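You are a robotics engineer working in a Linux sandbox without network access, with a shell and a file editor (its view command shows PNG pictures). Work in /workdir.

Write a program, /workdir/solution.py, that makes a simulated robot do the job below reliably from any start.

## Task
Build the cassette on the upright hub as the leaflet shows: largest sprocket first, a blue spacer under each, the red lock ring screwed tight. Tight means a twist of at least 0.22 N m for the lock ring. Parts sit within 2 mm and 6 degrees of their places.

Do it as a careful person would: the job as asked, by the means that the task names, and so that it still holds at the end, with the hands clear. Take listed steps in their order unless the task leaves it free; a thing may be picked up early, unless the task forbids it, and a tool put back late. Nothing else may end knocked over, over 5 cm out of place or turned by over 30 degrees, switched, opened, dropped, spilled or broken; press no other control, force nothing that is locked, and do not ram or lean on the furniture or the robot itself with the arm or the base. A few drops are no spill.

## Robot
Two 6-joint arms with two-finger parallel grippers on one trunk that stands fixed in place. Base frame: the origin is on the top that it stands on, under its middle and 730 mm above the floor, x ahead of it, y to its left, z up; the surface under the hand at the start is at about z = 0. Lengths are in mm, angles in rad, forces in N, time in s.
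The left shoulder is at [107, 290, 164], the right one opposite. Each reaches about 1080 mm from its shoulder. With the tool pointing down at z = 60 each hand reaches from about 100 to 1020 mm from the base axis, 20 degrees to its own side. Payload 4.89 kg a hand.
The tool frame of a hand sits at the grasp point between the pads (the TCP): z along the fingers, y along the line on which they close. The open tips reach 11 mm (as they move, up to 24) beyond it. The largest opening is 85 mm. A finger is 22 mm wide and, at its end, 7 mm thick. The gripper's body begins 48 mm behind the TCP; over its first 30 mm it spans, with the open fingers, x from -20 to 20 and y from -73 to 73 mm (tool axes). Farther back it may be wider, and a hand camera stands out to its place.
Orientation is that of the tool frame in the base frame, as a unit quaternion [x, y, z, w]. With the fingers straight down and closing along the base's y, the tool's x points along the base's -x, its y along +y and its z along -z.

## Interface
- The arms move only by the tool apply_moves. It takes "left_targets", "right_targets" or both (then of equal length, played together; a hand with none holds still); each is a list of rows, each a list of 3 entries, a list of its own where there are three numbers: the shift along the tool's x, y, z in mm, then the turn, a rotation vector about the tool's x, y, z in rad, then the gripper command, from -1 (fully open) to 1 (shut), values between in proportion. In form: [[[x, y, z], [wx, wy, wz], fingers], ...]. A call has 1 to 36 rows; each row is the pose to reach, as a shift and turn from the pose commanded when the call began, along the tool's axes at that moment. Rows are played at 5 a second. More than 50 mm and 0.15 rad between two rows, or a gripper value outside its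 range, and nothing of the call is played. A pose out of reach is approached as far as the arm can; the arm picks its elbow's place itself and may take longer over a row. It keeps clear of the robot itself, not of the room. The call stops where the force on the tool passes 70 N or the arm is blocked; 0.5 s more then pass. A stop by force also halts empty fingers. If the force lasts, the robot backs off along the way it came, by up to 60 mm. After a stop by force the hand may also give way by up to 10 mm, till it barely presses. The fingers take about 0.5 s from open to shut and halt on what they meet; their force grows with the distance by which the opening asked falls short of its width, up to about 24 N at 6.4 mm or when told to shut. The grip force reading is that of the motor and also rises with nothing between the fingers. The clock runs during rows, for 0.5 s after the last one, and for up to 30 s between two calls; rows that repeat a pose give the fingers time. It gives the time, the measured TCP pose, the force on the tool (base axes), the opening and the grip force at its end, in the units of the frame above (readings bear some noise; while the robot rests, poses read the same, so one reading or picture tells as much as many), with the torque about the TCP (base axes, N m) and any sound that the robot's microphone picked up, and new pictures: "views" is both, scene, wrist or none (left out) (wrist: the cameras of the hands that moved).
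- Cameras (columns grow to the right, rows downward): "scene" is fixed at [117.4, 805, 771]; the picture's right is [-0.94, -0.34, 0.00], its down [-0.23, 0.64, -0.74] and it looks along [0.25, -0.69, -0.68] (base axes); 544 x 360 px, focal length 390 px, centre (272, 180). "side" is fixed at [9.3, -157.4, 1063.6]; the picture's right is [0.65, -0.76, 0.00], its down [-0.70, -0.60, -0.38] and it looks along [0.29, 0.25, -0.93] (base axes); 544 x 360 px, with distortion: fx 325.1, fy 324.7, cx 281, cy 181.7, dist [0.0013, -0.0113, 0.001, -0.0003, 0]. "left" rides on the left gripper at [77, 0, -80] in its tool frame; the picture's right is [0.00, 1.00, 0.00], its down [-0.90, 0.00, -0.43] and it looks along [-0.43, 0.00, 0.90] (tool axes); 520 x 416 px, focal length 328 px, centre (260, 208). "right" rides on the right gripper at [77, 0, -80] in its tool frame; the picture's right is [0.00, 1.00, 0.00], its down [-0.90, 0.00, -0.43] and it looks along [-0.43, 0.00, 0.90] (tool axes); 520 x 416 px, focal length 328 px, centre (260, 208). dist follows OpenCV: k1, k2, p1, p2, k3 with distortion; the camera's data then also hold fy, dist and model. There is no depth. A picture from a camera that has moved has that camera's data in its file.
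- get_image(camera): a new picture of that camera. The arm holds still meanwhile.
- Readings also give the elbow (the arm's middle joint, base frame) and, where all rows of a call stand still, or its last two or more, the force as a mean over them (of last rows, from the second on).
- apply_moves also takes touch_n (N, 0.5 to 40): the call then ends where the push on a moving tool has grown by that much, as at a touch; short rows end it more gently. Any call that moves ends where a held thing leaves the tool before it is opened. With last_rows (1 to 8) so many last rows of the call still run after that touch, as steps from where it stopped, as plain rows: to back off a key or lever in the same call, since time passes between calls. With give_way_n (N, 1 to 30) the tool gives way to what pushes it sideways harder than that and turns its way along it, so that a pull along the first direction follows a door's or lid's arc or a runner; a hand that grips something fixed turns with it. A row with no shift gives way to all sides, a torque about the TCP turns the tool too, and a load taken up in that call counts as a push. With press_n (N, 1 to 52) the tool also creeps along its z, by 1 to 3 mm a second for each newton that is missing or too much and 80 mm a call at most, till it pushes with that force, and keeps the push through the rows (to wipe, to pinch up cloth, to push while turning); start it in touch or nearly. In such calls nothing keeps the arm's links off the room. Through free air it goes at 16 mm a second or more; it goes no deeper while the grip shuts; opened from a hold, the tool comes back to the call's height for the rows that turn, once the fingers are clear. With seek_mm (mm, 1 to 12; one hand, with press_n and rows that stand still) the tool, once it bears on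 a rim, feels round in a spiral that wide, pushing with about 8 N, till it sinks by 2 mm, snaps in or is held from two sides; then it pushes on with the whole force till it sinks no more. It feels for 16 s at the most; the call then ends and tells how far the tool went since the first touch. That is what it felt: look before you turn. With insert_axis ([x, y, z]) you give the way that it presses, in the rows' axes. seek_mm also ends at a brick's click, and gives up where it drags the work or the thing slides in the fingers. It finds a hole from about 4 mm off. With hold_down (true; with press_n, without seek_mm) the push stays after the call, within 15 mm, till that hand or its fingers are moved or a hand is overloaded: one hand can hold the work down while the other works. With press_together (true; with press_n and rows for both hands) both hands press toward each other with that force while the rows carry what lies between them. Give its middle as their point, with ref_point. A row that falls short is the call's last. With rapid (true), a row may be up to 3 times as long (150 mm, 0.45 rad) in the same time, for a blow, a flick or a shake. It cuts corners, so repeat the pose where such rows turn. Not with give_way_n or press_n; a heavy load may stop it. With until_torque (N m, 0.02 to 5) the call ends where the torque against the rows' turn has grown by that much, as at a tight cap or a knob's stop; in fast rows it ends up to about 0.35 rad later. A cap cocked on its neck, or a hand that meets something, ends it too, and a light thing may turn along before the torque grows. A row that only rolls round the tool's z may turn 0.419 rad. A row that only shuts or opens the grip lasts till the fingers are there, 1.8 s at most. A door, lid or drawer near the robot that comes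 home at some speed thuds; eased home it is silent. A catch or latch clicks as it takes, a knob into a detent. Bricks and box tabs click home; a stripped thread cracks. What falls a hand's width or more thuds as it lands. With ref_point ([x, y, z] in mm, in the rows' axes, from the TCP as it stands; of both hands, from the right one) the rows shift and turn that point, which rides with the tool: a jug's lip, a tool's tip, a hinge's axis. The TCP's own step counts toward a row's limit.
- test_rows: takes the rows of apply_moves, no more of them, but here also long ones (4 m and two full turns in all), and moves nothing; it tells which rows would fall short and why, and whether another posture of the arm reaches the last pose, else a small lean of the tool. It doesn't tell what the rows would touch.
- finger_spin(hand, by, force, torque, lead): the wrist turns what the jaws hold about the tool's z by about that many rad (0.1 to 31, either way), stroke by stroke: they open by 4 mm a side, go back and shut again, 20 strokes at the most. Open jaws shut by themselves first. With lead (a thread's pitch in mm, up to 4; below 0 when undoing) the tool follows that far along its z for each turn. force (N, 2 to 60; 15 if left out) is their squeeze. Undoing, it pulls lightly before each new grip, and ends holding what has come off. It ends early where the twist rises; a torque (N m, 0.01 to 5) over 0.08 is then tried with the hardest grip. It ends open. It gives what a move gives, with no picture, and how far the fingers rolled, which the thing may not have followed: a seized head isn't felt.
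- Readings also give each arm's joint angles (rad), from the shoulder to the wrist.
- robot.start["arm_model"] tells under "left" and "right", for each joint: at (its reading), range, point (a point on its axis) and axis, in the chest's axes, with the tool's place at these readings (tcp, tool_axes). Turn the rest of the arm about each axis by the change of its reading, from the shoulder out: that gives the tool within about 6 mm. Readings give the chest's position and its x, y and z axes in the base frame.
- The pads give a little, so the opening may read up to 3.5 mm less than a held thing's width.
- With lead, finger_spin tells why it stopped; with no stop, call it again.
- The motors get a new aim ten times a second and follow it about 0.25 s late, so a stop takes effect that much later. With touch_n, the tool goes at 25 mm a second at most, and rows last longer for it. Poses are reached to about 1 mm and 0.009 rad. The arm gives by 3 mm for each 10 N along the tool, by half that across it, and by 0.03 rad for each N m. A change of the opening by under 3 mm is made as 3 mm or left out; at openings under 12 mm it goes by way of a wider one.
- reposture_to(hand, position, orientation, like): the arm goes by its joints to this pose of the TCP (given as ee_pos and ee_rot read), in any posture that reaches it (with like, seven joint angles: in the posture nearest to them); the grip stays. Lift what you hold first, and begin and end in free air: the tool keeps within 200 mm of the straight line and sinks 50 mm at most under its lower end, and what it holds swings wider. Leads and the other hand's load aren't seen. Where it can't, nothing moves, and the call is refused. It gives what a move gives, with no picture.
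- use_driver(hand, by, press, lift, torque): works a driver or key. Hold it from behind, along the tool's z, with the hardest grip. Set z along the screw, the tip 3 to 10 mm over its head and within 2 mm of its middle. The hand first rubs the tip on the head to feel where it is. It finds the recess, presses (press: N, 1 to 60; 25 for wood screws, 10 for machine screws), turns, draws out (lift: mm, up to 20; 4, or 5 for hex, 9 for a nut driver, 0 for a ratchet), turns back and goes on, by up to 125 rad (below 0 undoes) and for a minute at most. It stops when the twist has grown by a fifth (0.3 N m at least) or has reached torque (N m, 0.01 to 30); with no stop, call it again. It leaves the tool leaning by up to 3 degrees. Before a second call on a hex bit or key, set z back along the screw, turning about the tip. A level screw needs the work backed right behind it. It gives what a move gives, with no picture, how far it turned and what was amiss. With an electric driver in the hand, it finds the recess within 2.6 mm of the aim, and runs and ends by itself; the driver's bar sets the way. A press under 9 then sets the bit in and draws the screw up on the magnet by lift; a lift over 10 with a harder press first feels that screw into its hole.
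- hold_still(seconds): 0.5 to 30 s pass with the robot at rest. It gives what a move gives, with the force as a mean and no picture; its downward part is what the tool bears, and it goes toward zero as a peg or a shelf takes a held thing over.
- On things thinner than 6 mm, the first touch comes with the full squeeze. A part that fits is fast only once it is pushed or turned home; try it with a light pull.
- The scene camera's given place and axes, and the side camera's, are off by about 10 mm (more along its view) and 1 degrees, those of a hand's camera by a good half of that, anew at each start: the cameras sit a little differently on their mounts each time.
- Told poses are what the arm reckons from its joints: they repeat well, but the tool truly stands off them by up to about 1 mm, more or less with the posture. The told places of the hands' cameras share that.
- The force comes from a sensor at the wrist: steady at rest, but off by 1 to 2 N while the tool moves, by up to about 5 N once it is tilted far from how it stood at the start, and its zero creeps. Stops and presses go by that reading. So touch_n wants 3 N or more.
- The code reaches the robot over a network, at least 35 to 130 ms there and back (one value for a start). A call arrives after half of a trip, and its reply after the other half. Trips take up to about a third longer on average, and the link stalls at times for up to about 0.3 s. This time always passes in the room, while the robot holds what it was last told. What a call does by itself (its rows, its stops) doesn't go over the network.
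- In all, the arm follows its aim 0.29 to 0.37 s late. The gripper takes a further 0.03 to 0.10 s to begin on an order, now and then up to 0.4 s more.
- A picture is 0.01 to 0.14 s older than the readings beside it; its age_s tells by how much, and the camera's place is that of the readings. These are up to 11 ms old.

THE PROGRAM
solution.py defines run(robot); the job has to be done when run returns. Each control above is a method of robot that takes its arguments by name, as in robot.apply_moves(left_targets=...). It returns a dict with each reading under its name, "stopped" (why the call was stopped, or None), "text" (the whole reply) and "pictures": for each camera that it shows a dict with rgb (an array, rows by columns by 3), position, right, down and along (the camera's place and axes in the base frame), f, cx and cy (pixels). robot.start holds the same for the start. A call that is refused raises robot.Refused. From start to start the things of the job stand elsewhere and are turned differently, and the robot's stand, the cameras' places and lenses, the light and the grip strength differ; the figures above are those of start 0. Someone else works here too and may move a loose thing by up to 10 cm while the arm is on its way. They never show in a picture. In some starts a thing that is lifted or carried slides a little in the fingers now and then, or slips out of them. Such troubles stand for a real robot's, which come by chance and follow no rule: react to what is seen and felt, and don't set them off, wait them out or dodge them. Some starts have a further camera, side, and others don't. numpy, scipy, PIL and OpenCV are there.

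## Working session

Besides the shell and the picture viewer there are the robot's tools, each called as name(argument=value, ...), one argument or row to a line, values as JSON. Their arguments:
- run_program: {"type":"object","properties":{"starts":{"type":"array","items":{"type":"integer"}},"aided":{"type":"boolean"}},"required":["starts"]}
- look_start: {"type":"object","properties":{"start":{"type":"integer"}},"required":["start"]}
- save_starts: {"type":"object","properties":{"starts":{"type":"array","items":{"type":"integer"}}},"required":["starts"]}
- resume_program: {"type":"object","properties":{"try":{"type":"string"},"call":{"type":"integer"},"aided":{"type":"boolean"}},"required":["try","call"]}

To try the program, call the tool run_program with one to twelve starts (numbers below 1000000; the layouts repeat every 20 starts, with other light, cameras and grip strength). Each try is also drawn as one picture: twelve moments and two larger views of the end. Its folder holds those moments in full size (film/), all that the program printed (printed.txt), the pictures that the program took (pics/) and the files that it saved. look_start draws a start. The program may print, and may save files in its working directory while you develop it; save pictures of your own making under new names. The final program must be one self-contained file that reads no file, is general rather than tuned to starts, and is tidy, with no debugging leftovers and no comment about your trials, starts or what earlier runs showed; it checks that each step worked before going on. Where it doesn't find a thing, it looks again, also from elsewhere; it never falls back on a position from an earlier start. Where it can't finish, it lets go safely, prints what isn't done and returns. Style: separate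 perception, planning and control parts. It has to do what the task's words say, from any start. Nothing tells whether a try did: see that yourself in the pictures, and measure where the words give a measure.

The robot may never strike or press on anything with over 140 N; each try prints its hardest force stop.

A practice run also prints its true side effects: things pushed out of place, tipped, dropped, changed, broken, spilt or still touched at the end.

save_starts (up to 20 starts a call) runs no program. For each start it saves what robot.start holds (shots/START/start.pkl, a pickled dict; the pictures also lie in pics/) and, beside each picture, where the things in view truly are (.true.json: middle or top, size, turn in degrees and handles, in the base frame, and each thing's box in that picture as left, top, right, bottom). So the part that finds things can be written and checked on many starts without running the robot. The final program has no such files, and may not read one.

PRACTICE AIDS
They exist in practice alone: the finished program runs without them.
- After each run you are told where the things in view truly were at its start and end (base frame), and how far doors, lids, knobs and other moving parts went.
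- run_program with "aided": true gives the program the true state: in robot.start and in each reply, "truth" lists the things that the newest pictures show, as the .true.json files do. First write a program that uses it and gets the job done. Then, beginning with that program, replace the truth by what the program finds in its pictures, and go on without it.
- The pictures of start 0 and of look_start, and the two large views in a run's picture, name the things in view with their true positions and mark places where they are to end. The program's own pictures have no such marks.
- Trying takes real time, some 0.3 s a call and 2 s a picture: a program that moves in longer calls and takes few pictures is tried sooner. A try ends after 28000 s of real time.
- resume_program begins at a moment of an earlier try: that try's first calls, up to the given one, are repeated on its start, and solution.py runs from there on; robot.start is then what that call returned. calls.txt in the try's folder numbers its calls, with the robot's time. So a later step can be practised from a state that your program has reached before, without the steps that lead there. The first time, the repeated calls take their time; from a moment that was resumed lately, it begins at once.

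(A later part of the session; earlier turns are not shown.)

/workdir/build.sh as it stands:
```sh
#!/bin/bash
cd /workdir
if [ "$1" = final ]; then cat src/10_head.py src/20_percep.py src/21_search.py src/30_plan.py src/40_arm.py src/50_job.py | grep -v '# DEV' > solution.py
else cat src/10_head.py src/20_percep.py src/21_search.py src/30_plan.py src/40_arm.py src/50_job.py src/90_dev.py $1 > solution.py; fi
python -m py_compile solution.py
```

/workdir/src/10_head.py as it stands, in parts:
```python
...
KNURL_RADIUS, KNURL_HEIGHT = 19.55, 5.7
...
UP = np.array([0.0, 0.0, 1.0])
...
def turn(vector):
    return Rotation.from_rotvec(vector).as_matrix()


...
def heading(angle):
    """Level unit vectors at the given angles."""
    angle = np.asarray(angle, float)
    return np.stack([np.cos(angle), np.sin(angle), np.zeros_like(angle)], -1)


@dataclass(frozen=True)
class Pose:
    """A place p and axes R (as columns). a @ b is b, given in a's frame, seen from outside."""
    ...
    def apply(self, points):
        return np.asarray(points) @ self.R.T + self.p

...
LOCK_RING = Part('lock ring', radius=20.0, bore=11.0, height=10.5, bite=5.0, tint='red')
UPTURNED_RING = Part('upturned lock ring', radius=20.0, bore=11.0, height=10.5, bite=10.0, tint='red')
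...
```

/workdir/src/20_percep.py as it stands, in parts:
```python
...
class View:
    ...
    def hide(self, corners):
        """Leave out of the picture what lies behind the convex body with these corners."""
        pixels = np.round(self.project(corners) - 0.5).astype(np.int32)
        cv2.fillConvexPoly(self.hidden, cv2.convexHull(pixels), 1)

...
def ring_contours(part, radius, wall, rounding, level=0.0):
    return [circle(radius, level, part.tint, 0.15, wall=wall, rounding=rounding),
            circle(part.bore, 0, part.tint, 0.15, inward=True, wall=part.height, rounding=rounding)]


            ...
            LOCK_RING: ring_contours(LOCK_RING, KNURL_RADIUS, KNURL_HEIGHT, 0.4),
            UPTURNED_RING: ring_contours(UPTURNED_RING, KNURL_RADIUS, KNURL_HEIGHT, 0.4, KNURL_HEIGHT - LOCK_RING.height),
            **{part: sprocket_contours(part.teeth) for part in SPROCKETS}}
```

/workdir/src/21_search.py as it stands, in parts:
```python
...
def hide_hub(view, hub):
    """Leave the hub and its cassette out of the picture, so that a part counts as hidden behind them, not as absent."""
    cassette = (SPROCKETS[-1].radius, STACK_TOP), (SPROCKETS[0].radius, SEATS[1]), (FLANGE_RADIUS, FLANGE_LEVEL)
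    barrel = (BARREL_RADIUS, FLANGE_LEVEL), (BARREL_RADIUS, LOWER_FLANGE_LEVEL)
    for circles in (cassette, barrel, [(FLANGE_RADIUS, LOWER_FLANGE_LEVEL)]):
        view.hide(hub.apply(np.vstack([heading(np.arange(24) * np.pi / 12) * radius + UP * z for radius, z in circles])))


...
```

```bash
cd /workdir; cat src/30_plan.py src/40_arm.py
```

```text
# ======================================================================================
# Planning
# ======================================================================================

SIDES = {'left': 1, 'right': -1}
CROSSING = 62.0  # The TCP's height above the hub's rim while a hand moves across.


def line(start, *stations, stride, swing=0.13):
    """Poses along straight lines through the stations, at most stride and swing apart."""
    poses = []
    for station in stations:
        step = start.step_to(station)
        count = int(np.ceil(max(np.linalg.norm(step[:3]) / stride, np.linalg.norm(step[3:]) / swing, 1)))
        poses += [start.nudged(step * (k + 1) / count) for k in range(count)]
        start = station
    return poses


def hand_at(place, yaw=0.0, lean=0.0):
    """The tool with its fingers down, leant about its closing axis and turned by yaw."""
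    return Pose.level(place, yaw) @ Pose(np.zeros(3), turn([0, lean, 0])) @ FINGERS_DOWN


def hand_yaw(tool):
    return (tool @ FINGERS_DOWN).yaw


def turned_alike(one, other):
    return np.linalg.norm(one.step_to(other)[3:]) < 0.3


def by_the_front(start, stations):
    """The stations, with one more before each that is so far round that the short way could overwind the wrist."""
    for station in stations:
        turned = hand_yaw(station) - hand_yaw(start)
        if abs(turned) > 2.5:
            yield Pose((start.p + station.p) / 2, turn(UP * turned / 2) @ start.R)
        yield station
        start = station


def eye_at(place):
    """The tool pose that has the hand's camera at this place, looking straight down."""
    tool = hand_at(place, lean=CAMERA_LEAN)
    return tool.shifted(-tool.R @ CAMERA_PLACE)


def hub_lookouts():
    """Tool poses from which to look for the hub, over the middle of the work place first."""
    return [eye_at([x, y, 400]) for x, y in ((370, 50), (370, -120), (370, 220), (450, 50), (290, 50))]


def mount_lookouts(hub):
    """Tool poses that show the hub from sides different enough to tell how the camera is mounted."""
    top = hub.p + UP * AXLE_LEVEL
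    return [eye_at(top + UP * 150), hand_at(top + UP * 45, 1.2), hand_at(top + UP * 45, -1.2),
            hand_at(top + UP * 30), hand_at(top + [-30, 0, 90], lean=-0.25)]


def part_lookouts(hub, side, wide, attempt):
    """Tool poses from which to look for parts on one side of the hub; wide, all round the board as well.

    Each further attempt looks from somewhere a little different.
    """
    places = [(20, 130), (50, 270), (20, 400)]
    if wide:
        places = [(110, 0), (-50, 30), (-40, 170), (110, 190), (120, 420), (0, 420)]
    middle = hub.p + min(10 * attempt, 30) * heading(2.4 * attempt)
    return [eye_at([middle[0] + x, middle[1] + SIDES[side] * y, 380]) for x, y in places]


def parking(hub, side):
    return eye_at([hub.p[0] + 20, hub.p[1] + SIDES[side] * 245, 380])


def obstacles(hub, done, posts, loose):
    """What stands on the board, as upright cylinders: rows of x, y, radius and top. posts are in the hub's frame."""
    ribs = heading(np.pi / 4 + np.arange(4) * np.pi / 2) * 20
    plate = hub.apply(list(product(np.linspace(-62, 62, 7), np.linspace(-37, 37, 5), [0])))
    steps = [(FLANGE_RADIUS, FLANGE_LEVEL), (NOTCH_RADIUS, 0), (AXLE_RADIUS, TIP_LEVEL)]
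    steps += [(part.radius, seat + part.height) for part, seat in zip(STACK[:done], SEATS)]
    return np.array([(*hub.p[:2], radius + 2, hub.p[2] + level) for radius, level in steps]
                    + [(*place[:2], 15, BOARD_TOP + PLATE_THICKNESS) for place in plate]
                    + [(*hub.apply(post)[:2], 18, POST_SEAT + 3) for post in posts]
                    + [(*hub.apply(post + rib)[:2], 3, POST_SEAT) for post in posts for rib in ribs]
                    + [(*pose.p[:2], part.radius, pose.p[2]) for part, pose in loose])


def clearance(tool, width, cylinders):
    """The least room between the cylinders or the board and a hand that closes on a thing of this width."""
    tip = tip_reach(width)
    fingers = [(x, side * (width / 2 + out), z) for x in (-11, -5, 0, 5, 11) for side in (-1, 1)
               for out, z in ((0, tip), (5, tip), (11, tip), (17, tip - 20))]
    body = list(product((-20, 20), np.linspace(-73, 73, 7), (-45, -80)))
    body += product((45, 75, 102), (-45, -20, 0, 20, 45), (-58, -100))
    body += [42 * out + UP * z for out in heading(np.arange(12) * np.pi / 6) for z in (-80, -130)]
    points = tool.apply(fingers + body)
    aside = np.linalg.norm(points[:, None, :2] - cylinders[:, :2], axis=2) - cylinders[:, 2]
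    room = np.maximum(aside, points[:, 2:] - cylinders[:, 3]).min()
    return min(room, points[len(fingers):, 2].min() - BOARD_TOP - 10)


def placing(part, held, hub):
    """The hub's frame, turned by as many splines as leave the part looking the same and the wrist least turned."""
    yaw = hand_yaw(hub @ held.inverse())
    return hub @ Pose.level([0, 0, 0], wrap(yaw, 2 * np.pi / np.gcd(part.teeth, SPLINES)) - yaw)


def grips(part, pose, hub, seat, cylinders, failed):
    """The tool's poses in the part's frame, best first.

    A good grip is clear of everything, has the jaws level and the wrist little turned both here and at the hub,
    and is unlike the tool poses that failed. It has a gap between a sprocket's teeth under a pad.
    The hand leans where it has to: near the robot, near the hub, and on a part that lies aslant.
    """
    # The top spacer has to get past the ends of the splines before the finger tips meet the sprocket under it.
    bite = part.height + 0.4 if part is SPACER and seat > SPLINE_TOP - 4 else part.bite
    gaps = np.lcm(part.teeth, 2) if part.teeth else 24
    between = round(50 / gaps)
    first = np.pi / 2 if part.teeth else hub.yaw - pose.yaw

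    def rated(step, lean):
        hold = hand_at(UP * -1.5, first + step * 2 * np.pi / gaps / between, lean)
        hold = hold.nudged([0, 0, bite - 1.5 - tip_reach(part.width), 0, 0, 0])
        tool, placed = pose @ hold, placing(part, hold.inverse(), hub) @ hold
        yaws = np.abs([hand_yaw(tool), hand_yaw(placed)])
        turned = np.hypot(*yaws) + 100 * (yaws.max() > 3) + 0.3 * (step % between > 0)
        aslant = 8 * abs(tool.R[2, 1]) + 4 * abs(lean) + 8 * max(np.pi - tool.tilt - 0.5, 0)
        cramped = 0.5 * max(2 - clearance(tool, part.width, cylinders), 0)
        repeated = sum(4 * (abs(tool.R[:, 1] @ other.R[:, 1]) > np.cos(0.07)) for other in failed)
        return turned + aslant + cramped + repeated, hold

    best = [rating for lean in (0, 0.22, 0.4, 0.55, -0.22, -0.4)
            for rating in sorted((rated(step, lean) for step in range(gaps * between)), key=itemgetter(0))[:6]]
    return [hold for _, hold in sorted(best, key=itemgetter(0))]


def is_hemmed_in(part, pose, hub):
    """Whether a thin part lies flat on the plate, too near the hub for the upright hand that it then needs."""
    return part.height < 4 and pose.tilt < 0.1 and apart(pose, hub) < 72


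def dragging(part, pose, hub):
    """The tool's pose with a corner of the shut fingers in a part's bore, and the shift that draws it off the hub."""
    local = hub.inverse().apply(pose.p)
    outward = np.arctan2(*(pose.p - hub.p)[1::-1])
    corner = np.r_[pose.p[:2], BOARD_TOP + PLATE_THICKNESS] + (part.bore - 4.5) * heading(outward)
    tool = hand_at(corner, np.clip(wrap(outward + np.pi), -3, 3), -0.4).nudged([-11, 0, -tip_reach(0), 0, 0, 0])
    return tool, hub.R[:, 0] * (np.copysign(np.sqrt(95 ** 2 - local[1] ** 2), local[0]) - local[0])


def overhead(tool, hub):
    """The tool drawn back from a low pose, high enough to pass over the hub."""
    return tool.nudged([0, 0, -100, 0, 0, 0]).at_height(hub.p[2] + CROSSING)


def ring_hold(yaw=0.0):
    """The tool's pose in the lock ring's frame, with the fingers round its head and clear of what is under that."""
    return hand_at(UP * (tip_reach(LOCK_RING.width) - 4.3), yaw)


def handover(hub, side, held):
    """The tool poses in which one hand holds the upturned ring out, and the other can take it from opposite.

    They meet on a slanting line, along which neither wrist is stretched straight.
    """
    slant = Pose(np.zeros(3), turn([-SIDES[side] * np.pi / 2 - 0.4, 0, 0]))
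    ring = Pose.level([hub.p[0] - 55, hub.p[1], 450], -0.5) @ slant
    giving = ring @ Pose.level([0, 0, 0], -hand_yaw(held.inverse())) @ held.inverse()
    return giving, ring @ Pose(UP * -LOCK_RING.height, turn([np.pi, 0, 0])) @ ring_hold(np.pi / 2)


def overhang(part, held):
    """How far the corners of the finger tips stand below the held part."""
    corners = list(product((-11, 11), (-part.radius, part.radius), [tip_reach(part.width)]))
    return -held.inverse().apply(corners)[:, 2].min() - part.height


def is_seated(part, local, seat, slack=1.0):
    """Whether a part, given in the hub's frame, is in its place. slack widens the limits across and about the axle.

    A spacer that is on the splines will go down with the next sprocket. The lock ring has to sit on its thread.
    """
    above, centred = local.p[2] - part.height - seat, apart(local, IDENTITY) < 1.3 * slack
    if part is SPACER:
        return centred and (above < 1.5 or local.p[2] < SPLINE_TOP + 0.5)
    if part is LOCK_RING:
        return centred and above < 1.5 and local.tilt < 0.09
    turned = abs(wrap(local.yaw, 2 * np.pi / np.gcd(part.teeth, SPLINES)))
    return centred and above < 1.2 and local.tilt < 0.05 and turned < 0.06 * slack


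def free_spot(hub, cylinders):
    """The place on the board, on the robot's side of the hub, that is farthest from everything."""
    spots = hub.p + 120 * heading(np.linspace(np.pi / 2, 3 * np.pi / 2, 13))
    room = (np.linalg.norm(spots[:, None, :2] - cylinders[:, :2], axis=2) - cylinders[:, 2]).min(1)
    return np.r_[spots[room.argmax(), :2], BOARD_TOP]


def circling(frame, heights, radius, tilts=0.0):
    """Poses of a part that sinks through the heights while it circles and twists, and ends in the middle.

    One side of a tilted part gets past an edge first, and the circling then draws the rest after it.
    """
    poses = []
    for k, (z, tilt) in enumerate(zip(heights, np.broadcast_to(tilts, len(heights)))):
        fade = min((len(heights) - 1 - k) / 4, 1)
        twist = turn(UP * 0.03 * np.sign(fade) * (-1) ** (k // 2))
        poses.append(Pose(frame.p + heading(k * np.pi / 3) * radius * fade + UP * z, turn([0, tilt, 0]) @ twist @ frame.R))
    return poses


# ======================================================================================
# Control
# ======================================================================================

class Arm:
    """One arm. It keeps track of the commanded pose (aim), since rows are given relative to that."""

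    def __init__(self, robot, side):
        self.robot, self.side = robot, side
        self.reading = robot.start
        self.mount, self.offsets = IDENTITY, []
        self.rim_height = BOARD_TOP + HUB_HEIGHT
        self.aim = self.pose
        self.asked = self.opening  # The fingers go to this opening during the next move.

    def _read(self, name):
        return self.reading[f'{self.side}_{name}']

    @property
    def pose(self):
        return Pose(np.array(self._read('ee_pos'), float), Rotation.from_quat(self._read('ee_rot')).as_matrix())

    @property
    def opening(self):
        return float(self._read('grip_width'))

    @property
    def force(self):
        return np.array(self._read('force'), float)

    @property
    def twist(self):
        return float(self._read('wrist_torque')[2])

    def holds(self, part):
        return self.asked < part.width - 3 and -1.2 < self.opening - part.width < 2.5

    def look(self):
        """A new view. Its told place is off the arm's readings by one amount along the tool and one in the room."""
        picture = self.robot.get_image(camera=self.side)['pictures'][self.side]
        tool = View(picture, self.opening).tool
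        self.offsets.append((np.c_[tool.R, np.eye(3)], tool.p - self.pose.p))
        terms, offsets = map(np.concatenate, zip(*self.offsets))
        amounts = np.linalg.solve(terms.T @ terms + 0.002 * np.eye(6), terms.T @ offsets)
        view = View(picture, self.opening, self.mount, terms[-3:] @ amounts)
        keep(view)  # DEV
        return view

    def _rows(self, poses):
        steps = [self.aim.step_to(pose) for pose in poses]
        fingers = float(np.clip(1 - 2 * self.asked / FULL_OPENING, -1, 1))
        return {f'{self.side}_targets': [[step[:3].tolist(), step[3:].tolist(), fingers] for step in steps]}

    def can_reach(self, *stations):
        return 'fall short' not in self.robot.test_rows(**self._rows(by_the_front(self.aim, stations)))['text']

    def follow(self, poses, **options):
        """Play the poses as rows. Returns whether the last one was reached."""
        poses = line(self.aim, *poses, stride=45)
        for first in range(0, len(poses), 36):
            batch = poses[first:first + 36]
            self.reading = self.robot.apply_moves(**self._rows(batch), views='none', **options)
            self.aim = batch[-1]
            miss = self.aim.step_to(self.pose)
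            if self.reading['stopped'] or np.linalg.norm(miss[:3]) > 12 or np.linalg.norm(miss[3:]) > 0.05:
                trace('stop', self.side, ps(self.pose @ FINGERS_DOWN), self.force, self.reading['stopped'])  # DEV
                self.aim = self.pose
                return False
            if np.linalg.norm(miss[:3]) > 2 + np.linalg.norm(self.force) / STIFFNESS:
                self.aim = self.pose.shifted(-self.force / [SIDE_STIFFNESS, SIDE_STIFFNESS, STIFFNESS])
        return True

    def try_move(self, *stations, stride=35.0, **options):
        return self.follow(line(self.aim, *by_the_front(self.aim, stations), stride=stride), **options)

    def move(self, *stations, **options):
        if not self.try_move(*stations, **options):
            raise Trouble(f"the {self.side} hand did not get through ({self.reading['stopped'] or 'out of reach'})")

    def go_if_possible(self, pose):
        """Move to the pose if it is within reach, and return whether it is."""
        reachable = self.can_reach(pose)
        if reachable:
            self.move(pose)
        return reachable

    def set_opening(self, opening):
        self.asked = opening
        self.follow([self.aim] * 2)

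    def spin(self, part, **options):
        """Turn the part stroke by stroke, then rise a little and unwind the wrist. Returns the reply's text."""
        wrist = self._read('joint angles')[-1]
        self.reading = self.robot.finger_spin(hand=self.side, **options)
        text, wound = self.reading['text'], self._read('joint angles')[-1] - wrist
        self.aim = self.pose
        self.asked = 0 if self.opening < part.width + 2.5 else part.width + 14
        lifted = self.aim.shifted(UP * 8)
        self.move(lifted, stride=4, touch_n=8)
        self.follow([lifted.nudged([0, 0, 0, 0, 0, wound * k / 3]) for k in (1, 2, 3)])
        return text
```

```bash
cd /workdir; sed -n 1,260p src/50_job.py
```

```text
class Job:
    """The steps of the job. Each one checks its result, and raises Trouble if that is wrong."""

    def __init__(self, robot):
        self.arms = {side: Arm(robot, side) for side in SIDES}
        self.arm = self.arms['right']
        self.hub = None
        self.posts = []  # Their places, in the hub's frame.
        self.loose = []  # The kinds and poses of the parts that are known to lie about.
        self.done = 0  # How many parts of the stack are in their places.
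        self.held = None  # The pose of the part in the fingers, in the tool frame.
        self.upturned = False  # Whether the lock ring, as the hand takes it, has its threaded end up.
        self.attempt = 0  # How many attempts at the present part have gone before.
        self.visited = []  # The poses at which the present part has been gone for.
        self.failed = []  # The tool poses in which the fingers missed it.

    @property
    def part(self):
        return UPTURNED_RING if self.upturned else STACK[min(self.done, len(STACK) - 1)]

    @property
    def seat(self):
        return SEATS[min(self.done, len(STACK) - 1)]

    @property
    def obstacles(self):
        return obstacles(self.hub, self.done, self.posts, self.loose)

    # ----- moving about

    def rise(self):
        """Lift the hand straight out of the work, then to where it can cross."""
        arm = self.arm
        crossing = arm.aim.at_height(self.hub.p[2] + CROSSING)
        if arm.aim.p[2] > crossing.p[2] - 5:
            return
        if apart(arm.aim, self.hub) < 40:
            if self.held is not None:  # A part that is jammed must not take the hub along.
                arm.move(arm.aim.shifted(UP * 4))
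                arm.move(arm.aim.at_height(max(arm.aim.p[2], crossing.p[2] - 30)), stride=4, touch_n=9)
            arm.move(crossing, stride=10)
        else:
            lifted = arm.aim.shifted(UP * 15)
            arm.move(*line(arm.aim, lifted, stride=5), overhead(arm.aim, self.hub), stride=30)

    def park(self):
        self.rise()
        self.arm.move(parking(self.hub, self.arm.side))

    def use(self, arm):
        """Work with this arm from now on. The other one leaves the middle first."""
        if arm is not self.arm:
            self.park()
        self.arm, self.hub = arm, self.hub.at_height(arm.rim_height)

    # ----- getting to know the work place

    def prepare(self):
        for arm in self.arms.values():
            arm.asked = FULL_OPENING
            arm.move(arm.aim.at_height(max(arm.aim.p[2], 330)), eye_at([370, SIDES[arm.side] * 330, 380]))
        self.locate_hub()
        for side in ('right', 'left'):
            self.use(self.arms[side])
            self.calibrate()
            self.survey(side)
        self.posts = [self.hub.inverse().apply(pose.p) for part, pose in self.loose
                      if part is not LOCK_RING and abs(pose.p[2] - part.height - POST_SEAT) < 5]

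    def locate_hub(self):
        """Find the hub from high up. Its plate looks the same after half a turn, so the nearer turn is taken."""
        lookouts = ([eye_at([*self.hub.p[:2], 400])] if self.hub else []) + hub_lookouts()
        for lookout in lookouts:
            hub = find_hub(self.arm.look()) if self.arm.go_if_possible(lookout) else None
            if hub and self.hub:
                hub = Pose.level(hub.at_height(self.hub.p[2]).p, self.hub.yaw + wrap(hub.yaw - self.hub.yaw, np.pi))
            if hub:
                self.hub = hub
                return
        raise Trouble('the hub is not to be seen')

    def calibrate(self):
        """Learn how the arm's camera is mounted, and with it the hub's exact pose. Touch settles the height."""
        arm = self.arm
        for _ in range(3):
            views = [arm.look() for lookout in mount_lookouts(self.hub) if arm.go_if_possible(lookout)]
            result = fit_mount(views, self.hub, 2) if len(views) > 3 else None
            felt = result and self.feel_axle(result[0])
            result = felt and fit_mount(views, felt, 0)
            self.rise()
            arm.asked = FULL_OPENING
            if result:
                self.hub, arm.mount = result
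                arm.rim_height = self.hub.p[2]
                return
            self.locate_hub()
        raise Trouble(f'the pictures of the {arm.side} camera do not fit the hub')

    def feel_axle(self, hub):
        """The hub at the height at which the shut fingers meet the tip of its axle. None if they don't."""
        arm, level = self.arm, TIP_LEVEL + tip_reach(0)
        arm.asked = 0
        arm.move(hand_at(hub.p + UP * CROSSING))
        arm.try_move(hand_at(hub.p + UP * (level + 6)), stride=6, touch_n=6)
        free = arm.force[2]
        arm.try_move(hand_at(hub.at_height(min(hub.p[2], BOARD_TOP + HUB_HEIGHT)).p + UP * (level - 3)), stride=1.5)
        trace('felt', round(arm.pose.p[2] - level, 2), arm.force)  # DEV
        return hub.at_height(arm.pose.p[2] - level) if arm.force[2] - free > 2.5 else None

    def survey(self, side, wide=False):
        """Look over one side of the hub for the parts that are still to go on, and note where they lie."""
        self.use(self.arms[side])
        self.rise()
        self.arm.asked = FULL_OPENING
        lookouts = part_lookouts(self.hub, side, wide, self.attempt)
        views = [self.arm.look() for lookout in lookouts if self.arm.go_if_possible(lookout)]
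        found = find_parts(views, list(dict.fromkeys(STACK[self.done:])), self.hub)
        self.loose = found + [(part, pose) for part, pose in self.loose
                              if self.side_of(pose) != side and all(apart(pose, other) > 15 for _, other in found)]
        trace('survey', side, wide, *[f'{part.name[:2]}{np.round(pose.p).astype(int)}' for part, pose in found])  # DEV

    def side_of(self, pose):
        return 'left' if pose.p[1] > self.hub.p[1] else 'right'

    def look_for_part(self):
        """Take a part of the present kind off the list of loose ones, after looking for it if need be.

        The one nearest the robot goes first. A place that has twice been gone to in vain is the last resort.
        """
        sides = ['right', 'left'] if self.part.teeth else ['left', 'right']
        for search in [None, *product(sides, [False]), *product(sides, [True])]:
            if search:
                self.survey(*search)
            choices = sorted((sum(apart(pose, other) < 25 for other in self.visited), pose.p[0], k)
                             for k, (kind, pose) in enumerate(self.loose) if kind is self.part)
            if choices and choices[0][0] < 2:
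                break
        if not choices:
            raise Trouble(f'no {self.part.name} is to be seen')
        self.visited.append(self.loose.pop(choices[0][-1])[1])
        return self.visited[-1]

    def look_on_hub(self):
        """Look at the hub with the empty hand. Returns the view, and the present part's pose if it is there."""
        arm, part = self.arm, self.part
        arm.move(arm.aim.at_height(max(arm.aim.p[2], self.hub.p[2] + 42)),
                 hand_at(self.hub.p + UP * 45, hand_yaw(arm.aim)), stride=15)
        view = arm.look()
        self.track_hub([view])
        pose = see_on_hub(view, part, self.hub, STACK_TOP - 4.5 if part is LOCK_RING else self.seat)
        if pose and part.teeth and abs(wrap(pose.yaw - self.hub.yaw)) > 0.06:
            pose = keyed(view, part, pose)
        return view, pose

    def track_hub(self, views):
        hub = see_hub(views, self.hub)
        if hub is None:
            raise Trouble('the hub is not where it was')
        self.hub = hub

    # ----- picking up and putting down

    def choose_grip(self, pose, arms, settle=False):
        """Go over to the first of the arms that reaches both the part and the hub. Returns its best pose on the part.

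        With settle, the grips for which the hand is already turned go first.
        """
        part, hub = self.part, self.hub
        holds = grips(part, pose, hub, self.seat, self.obstacles, self.failed)
        holds.sort(key=lambda hold: settle and not turned_alike(self.arm.aim, pose @ hold))
        for arm, hold in product(arms, holds):
            self.use(arm)
            tool, placed = pose @ hold, placing(part, hold.inverse(), hub).shifted(UP * self.seat) @ hold
            if arm.can_reach(overhead(tool, hub), tool.shifted(UP * 25), tool,
                             overhead(tool, hub), overhead(placed, hub), placed):
                return tool
        raise Trouble(f'the {part.name} lies out of reach')

    def fetch(self):
        """Pick up a part of the present kind. Where the fingers miss it, they try at another angle."""
        pose = self.look_for_part()
        arms = sorted(self.arms.values(), key=lambda arm: arm.side != self.side_of(pose))
        for _ in range(12):
            if is_hemmed_in(self.part, pose, self.hub):
                self.drag_out(pose)
                raise Trouble(f'the {self.part.name} had to be drawn away from the hub first')
            tool = self.choose_grip(pose, arms)
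            self.rise()
            self.arm.asked = FULL_OPENING
            self.arm.move(overhead(tool, self.hub))
            pose, tool = self.close_in(pose)
            if self.grasp(pose, tool):
                return
            print(f'The fingers missed the {self.part.name}.')
            self.let_go()
        raise Trouble(f'the fingers keep missing the {self.part.name}')

    def drag_out(self, pose):
        """Hook the finger tips into the bore of a part that lies on the plate, and draw it toward the plate's end."""
        self.use(self.arms[self.side_of(pose)])
        self.rise()
        arm, (tool, shift) = self.arm, dragging(self.part, pose, self.hub)
        arm.asked = 0
        arm.move(overhead(tool, self.hub).shifted(shift))
        arm.move(tool.shifted(shift + UP * 30), tool.shifted(UP * 8), stride=10, touch_n=6)
        arm.try_move(tool.shifted(UP * -2), stride=1.5, touch_n=4)
        trace('hook', ps(pose), np.round(arm.pose.p - tool.p, 1), arm.force, np.round(shift))  # DEV
        arm.try_move(arm.pose.shifted(shift), stride=4, touch_n=9)
        trace('dragged', np.round(arm.pose.p - tool.p, 1), arm.force)  # DEV

    def close_in(self, pose):
        """Measure the part from above and again from close by. Returns its pose and the tool's pose to grip it."""
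        views = [self.arm.look()]
        pose = see_nearby(views[0], self.part, pose)
        for looks in range(4):
            if pose and self.part in (LOCK_RING, UPTURNED_RING):
                self.upturned, pose = see_side_up(views, pose)
            pose = pose and see_lying(views, self.part, pose)
            if pose is None:
                break
            tool = self.choose_grip(pose, [self.arm], settle=looks > 1)
            if looks and turned_alike(self.arm.aim, tool):
                return pose, tool
            self.approach(pose, tool)
            views = [views[0], self.arm.look()]
        raise Trouble(f'the {self.part.name} is not where it was')

    def approach(self, pose, tool):
        self.rise()
        self.arm.asked = self.part.width + 14
        self.arm.move(overhead(tool, self.hub))
        if not self.arm.try_move(tool.shifted(pose.R[:, 2] * 24), touch_n=6):
            self.failed.append(tool)
            raise Trouble(f'something is in the way to the {self.part.name}')

    def grasp(self, pose, tool):
        """Go down round the part, or till the finger tips touch what it lies on, grip it and lift it.

        The fingers first close to a light touch. Only a deep grip gets the full squeeze: from a shallow one
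        the pads would ride over the part. Returns whether the part is held.
        """
        arm, part = self.arm, self.part
        trace('pick', part.name, ps(pose), 'hand', round(np.degrees(hand_yaw(tool))), round(np.pi - tool.tilt, 2))  # DEV
        arm.asked = part.width + 6.5
        arm.try_move(tool.shifted(pose.R[:, 2] * 12), tool, stride=4, touch_n=5)
        arm.set_opening(part.width - 0.3)
        held = arm.pose.inverse() @ pose
        bite = overhang(part, held) + part.height
        arm.set_opening(part.width - (7 if bite > 3.8 else 3.8))
        trace('grip', arm.opening, 'bite', round(bite, 1), arm.force, np.round(tool.step_to(arm.pose)[:3], 1))  # DEV
        if not arm.holds(part):
            self.failed.append(tool)
            return False
        self.held = held
        self.rise()
        return True

    def let_go(self):
```

```bash
cd /workdir; sed -n 260,520p src/50_job.py; cat src/90_dev.py
```

```text
    def let_go(self):
        """Open the fingers and draw them back a little, so that they no longer bear on anything."""
        self.held, self.upturned = None, False
        self.arm.set_opening(self.part.width + 10)
        self.arm.try_move(self.arm.aim.shifted(UP * 8), stride=4)

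    def set_down(self):
        """Lay the held part on a free spot of the board."""
        spot = free_spot(self.hub, self.obstacles)
        place = placing(self.part, self.held, Pose.level(spot + UP * self.part.height, self.hub.yaw))
        tool = place @ self.held.inverse()
        self.rise()
        self.arm.move(overhead(tool, self.hub))
        self.arm.try_move(tool.shifted(UP * 30), tool, stride=8, touch_n=5)
        self.let_go()

    # ----- putting on

    def carrying(self, underside):
        """The tool pose that has the held part over the hub, its underside at this height above the rim."""
        place = placing(self.part, self.held, self.hub).shifted(UP * (underside + self.part.height))
        return place @ self.held.inverse()

    def underside(self):
        return (self.arm.pose @ self.held).p[2] - self.part.height - self.hub.p[2]

    def line_up(self):
        """Bring the part just over the axle. On the way the camera gets a free view of the hub."""
        arm, views = self.arm, []
        arm.move(self.carrying(36).shifted(55 * heading(hand_yaw(self.carrying(0)))))
        self.measure(views)
        arm.move(self.carrying(26))
        arm.move(self.carrying(TIP_LEVEL + 7), stride=6, touch_n=6)
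        self.measure(views)

    def measure(self, views):
        """Add a view, and measure in it both the held part and the hub."""
        views.append(self.arm.look())
        held = see_held(views[-1], self.part, self.held) if self.arm.holds(self.part) else None
        if held is None:
            raise BadGrip(f'the {self.part.name} is not in the fingers as it was')
        self.held = held
        trace('held', ps(FINGERS_DOWN @ held))  # DEV
        self.track_hub(views)

    def slide_on(self, radius):
        """Work the part past the hub's rim and the ends of its splines, and down as far as the fingers can go."""
        arm, part, hold = self.arm, self.part, self.held.inverse()
        frame = placing(part, self.held, self.hub).shifted(UP * part.height)
        end = self.seat + max(overhang(part, self.held) - (SPACER.height if part.teeth else 0), 0)
        past = max(SPLINE_TOP - 4, end)
        heights = np.linspace(2.4, past, max(int((2.4 - past) / 0.25), 6))
        tilts = 0.07 * np.clip((heights - past) / 2, 0, 1)
        arm.move(frame.shifted(UP * max(4, past)) @ hold, stride=4, touch_n=5)
        arm.follow([pose @ hold for pose in circling(frame, heights, radius, tilts)])
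        trace('entry', round(self.underside(), 1), 'of', round(past, 1), arm.force, arm.twist)  # DEV
        if past > end and arm.force[2] < 5 and not arm.reading['stopped']:
            frame = frame.shifted(arm.force * [1, 1, 0] / SIDE_STIFFNESS)
            heights = np.linspace(past, end, int(past - end) + 5)
            arm.follow([pose @ hold for pose in circling(frame, heights, 0.5)], touch_n=12)
            trace('down', round(self.underside(), 1), 'of', round(end, 1), arm.force, arm.twist)  # DEV
        if self.underside() > end + 2 or not arm.holds(part):
            raise Trouble(f'the {part.name} did not go down')

    def start_thread(self):
        """Lower the lock ring gently till it bears on its thread."""
        self.arm.move(self.carrying(THREAD_START + 4), stride=4, touch_n=5)
        self.arm.try_move(self.carrying(THREAD_START - 2.5), stride=0.5, touch_n=4)
        trace('ring down', round(self.underside(), 1), self.arm.force)  # DEV

    def put_on(self, on_hub=False):
        """Get the present part into its place, whatever goes amiss on the way. on_hub: it may be there already."""
        part, entries, self.visited, self.failed = self.part, 0, [], []
        for self.attempt in range(14):
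            try:
                if on_hub:
                    _, pose = self.look_on_hub()
                    if pose and is_seated(part, self.hub.inverse() @ pose, self.seat):
                        self.done += 1
                        return
                    on_hub = pose is not None
                    if on_hub:
                        self.regrip(pose)
                if self.held is None:
                    self.fetch()
                if self.upturned:
                    self.turn_over()
                on_hub = False
                self.line_up()
                entries += 1
                if part is LOCK_RING:
                    self.start_thread()
                else:
                    self.slide_on(min(0.5 + 0.3 * entries, 1.7))
                self.let_go()
                on_hub = True
            except Trouble as trouble:
                self.regroup(trouble)
                # The hub and the board are searched by turns, but no spacer is fetched while one may be on the hub.
                on_hub = self.held is None and (part is SPACER or not on_hub)
        raise Trouble(f'the {part.name} would not go on')

    def regrip(self, pose):
        """Lift the present part off the hub, where it sits badly."""
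        print(f'The {self.part.name} is not in its place.')
        tool = self.choose_grip(pose, [self.arm])
        self.approach(pose, tool)
        if not self.grasp(pose, tool):
            raise Trouble(f'the fingers missed the {self.part.name}')

    def regroup(self, trouble):
        """Get clear after a mishap, and find the hub anew."""
        print(f'Trying again: {trouble}.')
        trace('TROUBLE', trouble)  # DEV
        arm = self.arm
        try:
            if not arm.holds(self.part):
                self.let_go()
            elif isinstance(trouble, BadGrip):
                self.set_down()
            self.rise()
        except Trouble:
            self.let_go()
            self.rise()
        if self.held is None:
            self.loose = []
        self.locate_hub()

    # ----- the lock ring

    def turn_over(self):
        """Pass the upturned lock ring to the other hand, which takes it from the opposite side."""
        giver, taker = sorted(self.arms.values(), key=lambda arm: arm is not self.arm)
        giving, taking = handover(self.hub, giver.side, self.held)
        taker.asked = LOCK_RING.width + 14
        try:
            taker.move(taking.nudged([0, 0, -130, 0, 0, 0]))
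            giver.move(giver.aim.at_height(giving.p[2]), giving)
            taker.move(taking.nudged([0, 0, -30, 0, 0, 0]), stride=15)
            taker.move(taking, stride=4, touch_n=6)
            taker.set_opening(LOCK_RING.width - 7)
            trace('taken', taker.opening, taker.force, giver.force)  # DEV
            if not taker.holds(LOCK_RING):
                raise Trouble('the other hand missed the lock ring')
            giver, taker = taker, giver
            self.arm, self.hub = giver, self.hub.at_height(giver.rim_height)
            self.held, self.upturned = ring_hold().inverse(), False
        finally:
            taker.set_opening(LOCK_RING.width + 14)
            taker.move(taker.aim.nudged([0, 0, -130, 0, 0, 0]), parking(self.hub, taker.side), stride=20)
        self.arm.move(hand_at(self.arm.aim.p))

    def look_at_ring(self):
        """The height of the lock ring's top over the rim, and whether the sprocket under it is in its place."""
        view, ring = self.look_on_hub()
        if ring is None:
            raise Trouble('the lock ring is not on the hub')
        sprocket = see_under_ring(view, ring, self.hub)
        seated = sprocket and is_seated(SPROCKETS[-1], self.hub.inverse() @ sprocket, SEATS[-2], slack=1.4)
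        return ring.p[2] - self.hub.p[2], bool(seated)

    def turn_ring(self, top, turns):
        """Turn the lock ring by its head, clear of the sprocket. Returns whether the twist rose to TIGHT."""
        self.arm.asked = LOCK_RING.width + 10
        self.arm.move(Pose.level(self.hub.p + UP * top) @ ring_hold(), stride=5, touch_n=5)
        options = dict(torque=TIGHT, lead=THREAD_PITCH) if turns > 0 else dict(force=40, lead=-THREAD_PITCH)
        text = self.arm.spin(LOCK_RING, by=turns * 2 * np.pi, **options)
        trace('spin', round(top, 1), [l for l in text.split('\n') if not l.startswith(('left', 'right', 'chest', 'clock', 'truth'))])  # DEV
        return 'rose to the torque' in text

    def tighten(self):
        """Screw the lock ring down till it is felt to be tight, and see that it lies on the top sprocket."""
        tight = False
        for _ in range(7):
            top, seated = self.look_at_ring()
            if not seated:
                raise BadStack('the top sprocket has shifted under the lock ring')
            if tight and top > STACK_TOP + KNURL_HEIGHT + 1.8:
                raise BadStack('the lock ring jams before it is down')
            if tight:
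                return
            tight = self.turn_ring(top, 3)
        raise BadStack('the lock ring does not get tight')

    def take_ring_off(self):
        """Unscrew the lock ring and lay it down."""
        for _ in range(5):
            top, _ = self.look_at_ring()
            self.turn_ring(top, -3)
            if self.arm.holds(LOCK_RING):
                self.held = ring_hold().inverse()
                self.set_down()
                self.rise()
                self.done = len(STACK) - 2
                return
        raise Trouble('the lock ring does not come off')

    # ----- the whole job

    def build(self):
        self.prepare()
        for attempt in range(4):
            while self.done < len(STACK):
                self.put_on(on_hub=attempt > 0)
            try:
                self.tighten()
                return
            except BadStack as trouble:
                print(f'Taking the lock ring off again: {trouble}.')
                trace('TROUBLE', trouble)  # DEV
                self.take_ring_off()
            except Trouble as trouble:
                self.regroup(trouble)
                self.done -= 1
        raise Trouble('the lock ring would not go on properly')

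    def withdraw(self):
        """Lay down what is still held, and take the hand out of the work."""
        if self.held is not None and self.arm.holds(self.part):
            self.set_down()
        if self.hub:
            self.let_go()
            self.park()

    def report(self):
        missing = [part.name for part in STACK[self.done:]]
        return (f"not on the hub: {', '.join(missing)}; " if missing else '') + 'the lock ring is not known to be tight'


def run(robot):
    job = Job(robot)
    setup(job)  # DEV
    try:
        job.build()
        print('The cassette is built and the lock ring is tight.')
    except (Trouble, robot.Refused) as trouble:
        print(f'Not done ({trouble}): {job.report()}.')
    try:
        job.withdraw()
    except (Trouble, robot.Refused) as trouble:
        print(f'The hand could not be taken clear: {trouble}.')
    finish(job)  # DEV


# ---- dev
import pickle
np.set_printoptions(suppress=True,linewidth=200)
_S=dict(n=0,job=None)
def ps(P): return f'{np.round(P.p,1).tolist()} y{np.degrees(P.yaw):.1f} t{np.round(np.degrees(P.R[:2,2]),1).tolist()}'
def setup(job): _S['job']=job
def trace(*a):
    j=_S['job']; t=max(x.reading['clock'] for x in j.arms.values()) if j else 0
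    open('trace.txt','a').write(' '.join([f'[{t:.0f} #{j.done if j else 0} v{_S["n"]}]']+[str(x) for x in a])+'\n')
def keep(view):
    _S['n']+=1; j=_S['job']
    extra=dict(side=j.arm.side,clock=max(x.reading['clock'] for x in j.arms.values()),loose=[(STACK.index(k),q.__dict__) for k,q in j.loose],done=j.done,seat=j.seat,hub=j.hub and j.hub.__dict__,held=j.held and j.held.__dict__) if j else None
    pickle.dump(dict(pic=dict(rgb=view.rgb,position=view.told.p,right=view.told.R[:,0],down=view.told.R[:,1],along=view.told.R[:,2],f=view.focal,cx=view.centre[0],cy=view.centre[1]),opening=view.opening,mount=(view.told.inverse()@view.camera).__dict__,extra=extra),open(f'v_{_S["n"]}.pkl','wb'))
def finish(job):
    pickle.dump(dict(hub=job.hub.__dict__,posts=job.posts,held=job.held and job.held.__dict__,seat=job.seat,done=job.done,arms={s:dict(mount=a.mount.__dict__,aim=a.aim.__dict__,offsets=a.offsets,asked=a.asked,rim=a.rim_height) for s,a in job.arms.items()}),open('state.pkl','wb'))
```

```bash
cd /workdir; cp -r src old/src_v2d; ./build.sh final; wc solution.py; awk 'length>120{print FILENAME": "FNR": "length}' solution.py; grep -n -i -E 'dev|trace|setup\(|keep\(|finish\(|open\(|pickle|truth' solution.py; python -m pyflakes solution.py 2>&1 | head; python - <<'E'
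import ast,re
src=open('/workdir/solution.py').read()
t=ast.parse(src)
names=set()
for n in ast.walk(t):
    if isinstance(n,(ast.FunctionDef,ast.ClassDef)): names.add(n.name)
    if isinstance(n,ast.Name) and isinstance(n.ctx,ast.Store): names.add(n.id)
    if isinstance(n,ast.Attribute) and isinstance(n.ctx,ast.Store): names.add(n.attr)
    if isinstance(n,ast.alias): names.add(n.asname or n.name)
for k in sorted(names):
    if len(re.findall(r'\b'+k+r'\b',src))<2: print('once:',k)
E
```

```text
 1453  8581 68644 solution.py
solution.py: 380: 122
solution.py: 505: 121
solution.py: 866: 123
python3.13: No module named pyflakes
once: __matmul__
once: run
```

```bash
cd /workdir; ls runs | tail -20; ls runs/042* | head -30; cat tmp/brief.sh
```

```text
042_start2011
042_start3
042_start3013
042_start345676
042_start4014
042_start5
042_start6
042_start60017
042_start70018
042_start8
043_start28
043_start30
043_start31
043_start32
043_start33
043_start34
044_start28
044_start30
044_start31
044_start32
runs/042_start0:
calls.txt
film
film.png
pics
printed.txt
solution.py
state.pkl
trace.txt
v_1.pkl
v_10.pkl
v_100.pkl
v_101.pkl
v_102.pkl
v_103.pkl
v_104.pkl
v_105.pkl
v_106.pkl
v_11.pkl
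v_12.pkl
v_13.pkl
v_14.pkl
v_15.pkl
v_16.pkl
v_17.pkl
v_18.pkl
v_19.pkl
v_2.pkl
v_20.pkl
v_21.pkl
#!/bin/bash
# brief.sh RUN : troubles and key lines of every start of a run
for d in runs/$1_*; do echo "== $d"; grep -E "TROUBLE|spin|felt|Error" $d/trace.txt | cut -c1-130; done
```

```bash
cd /workdir; python - <<'E'
import re
def sub(f,a,b):
    s=open(f).read(); assert s.count(a)==1,(f,a,s.count(a)); open(f,'w').write(s.replace(a,b))
sub('src/20_percep.py',"""            UPTURNED_RING: ring_contours(UPTURNED_RING, KNURL_RADIUS, KNURL_HEIGHT, 0.4, KNURL_HEIGHT - LOCK_RING.height),
""","""            UPTURNED_RING: ring_contours(LOCK_RING, KNURL_RADIUS, KNURL_HEIGHT, 0.4, KNURL_HEIGHT - LOCK_RING.height),
""")
sub('src/21_search.py',"""        view.hide(hub.apply(np.vstack([heading(np.arange(24) * np.pi / 12) * radius + UP * z for radius, z in circles])))
""","""        corners = [heading(np.arange(24) * np.pi / 12) * radius + UP * z for radius, z in circles]
        view.hide(hub.apply(np.vstack(corners)))
""")
sub('src/30_plan.py',"""        poses.append(Pose(frame.p + heading(k * np.pi / 3) * radius * fade + UP * z, turn([0, tilt, 0]) @ twist @ frame.R))
""","""        place = frame.p + heading(k * np.pi / 3) * radius * fade + UP * z
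        poses.append(Pose(place, turn([0, tilt, 0]) @ twist @ frame.R))
""")
E
tail -c 200 src/10_head.py | cat -A | tail -4; head -3 src/20_percep.py; tail -3 src/20_percep.py; head -3 src/21_search.py
./build.sh final; awk 'length>120{print FILENAME": "FNR": "length}' solution.py; python - <<'E'
src=open('/workdir/solution.py').read().split('\n')
# blank-line check before top-level defs / section banners
for i,l in enumerate(src):
    if (l.startswith(('def ','class ','@dataclass')) or l.startswith('# =====') and not src[i-1].startswith('#')) and not src[i-1].startswith('@'):
        if not (src[i-1]=='' and src[i-2]=='' and src[i-3]!=''): print(i+1,repr(l))
E
```

```text
[part for sprocket in SPROCKETS for part in (SPACER, sprocket)] + [LOCK_RING]$
SEATS = STACK_BASE + np.cumsum([0] + [part.height for part in STACK[:-1]])$
STACK_TOP, SEATS[-1] = SEATS[-1], THREAD_START$
# ======================================================================================
# Perception
# ======================================================================================
            LOCK_RING: ring_contours(LOCK_RING, KNURL_RADIUS, KNURL_HEIGHT, 0.4),
            UPTURNED_RING: ring_contours(LOCK_RING, KNURL_RADIUS, KNURL_HEIGHT, 0.4, KNURL_HEIGHT - LOCK_RING.height),
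            **{part: sprocket_contours(part.teeth) for part in SPROCKETS}}

class Plan:
    """A picture, redrawn as a map of the level plane at height z."""
163 '# ======================================================================================'
383 'class Plan:'
876 'class Arm:'
```

```bash
cd /workdir; printf '\n\n' >> src/10_head.py; printf '\n' >> src/20_percep.py; python - <<'E'
f='/workdir/src/40_arm.py'; s=open(f).read()
s=s.replace("=====\n\nclass Arm","=====\n\n\nclass Arm"); open(f,'w').write(s)
E
./build.sh final; sed -n 155,172p solution.py; sed -n 378,390p solution.py; sed -n 872,884p solution.py; tail -22 solution.py
```

```text
UPTURNED_RING = Part('upturned lock ring', radius=20.0, bore=11.0, height=10.5, bite=10.0, tint='red')
SPROCKETS = [Part(f'{n}-tooth sprocket', radius=pitch_radius(n) + 1.9, bore=BORE_RADIUS, height=1.8, bite=4.2, teeth=n)
             for n in range(18, 10, -1)]

# The parts in their order, and how far above the hub's rim the underside of each is let go.
STACK = [part for sprocket in SPROCKETS for part in (SPACER, sprocket)] + [LOCK_RING]
SEATS = STACK_BASE + np.cumsum([0] + [part.height for part in STACK[:-1]])
STACK_TOP, SEATS[-1] = SEATS[-1], THREAD_START


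# ======================================================================================
# Perception
# ======================================================================================

# Mixes of the logarithms of red, green and blue. The tints don't change with light or shade.
TINTS = {'light': (1 / 3, 1 / 3, 1 / 3), 'blue': (-1, 0, 1), 'green': (-1, 1, 0), 'red': (1, -1, 0)}
GRAZING = 0.22  # The sine of the lowest angle from which a flat thing's outline still tells its pose.



CONTOURS = {SPACER: ring_contours(SPACER, SPACER.radius, SPACER.height, 0.65),
            LOCK_RING: ring_contours(LOCK_RING, KNURL_RADIUS, KNURL_HEIGHT, 0.4),
            UPTURNED_RING: ring_contours(LOCK_RING, KNURL_RADIUS, KNURL_HEIGHT, 0.4, KNURL_HEIGHT - LOCK_RING.height),
            **{part: sprocket_contours(part.teeth) for part in SPROCKETS}}


class Plan:
    """A picture, redrawn as a map of the level plane at height z."""

    def __init__(self, view, z, step):
        self.step = step
    return poses


# ======================================================================================
# Control
# ======================================================================================


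class Arm:
    """One arm. It keeps track of the commanded pose (aim), since rows are given relative to that."""

    def __init__(self, robot, side):
        self.robot, self.side = robot, side
        if self.held is not None and self.arm.holds(self.part):
            self.set_down()
        if self.hub:
            self.let_go()
            self.park()

    def report(self):
        missing = [part.name for part in STACK[self.done:]]
        return (f"not on the hub: {', '.join(missing)}; " if missing else '') + 'the lock ring is not known to be tight'


def run(robot):
    job = Job(robot)
    try:
        job.build()
        print('The cassette is built and the lock ring is tight.')
    except (Trouble, robot.Refused) as trouble:
        print(f'Not done ({trouble}): {job.report()}.')
    try:
        job.withdraw()
    except (Trouble, robot.Refused) as trouble:
        print(f'The hand could not be taken clear: {trouble}.')
```

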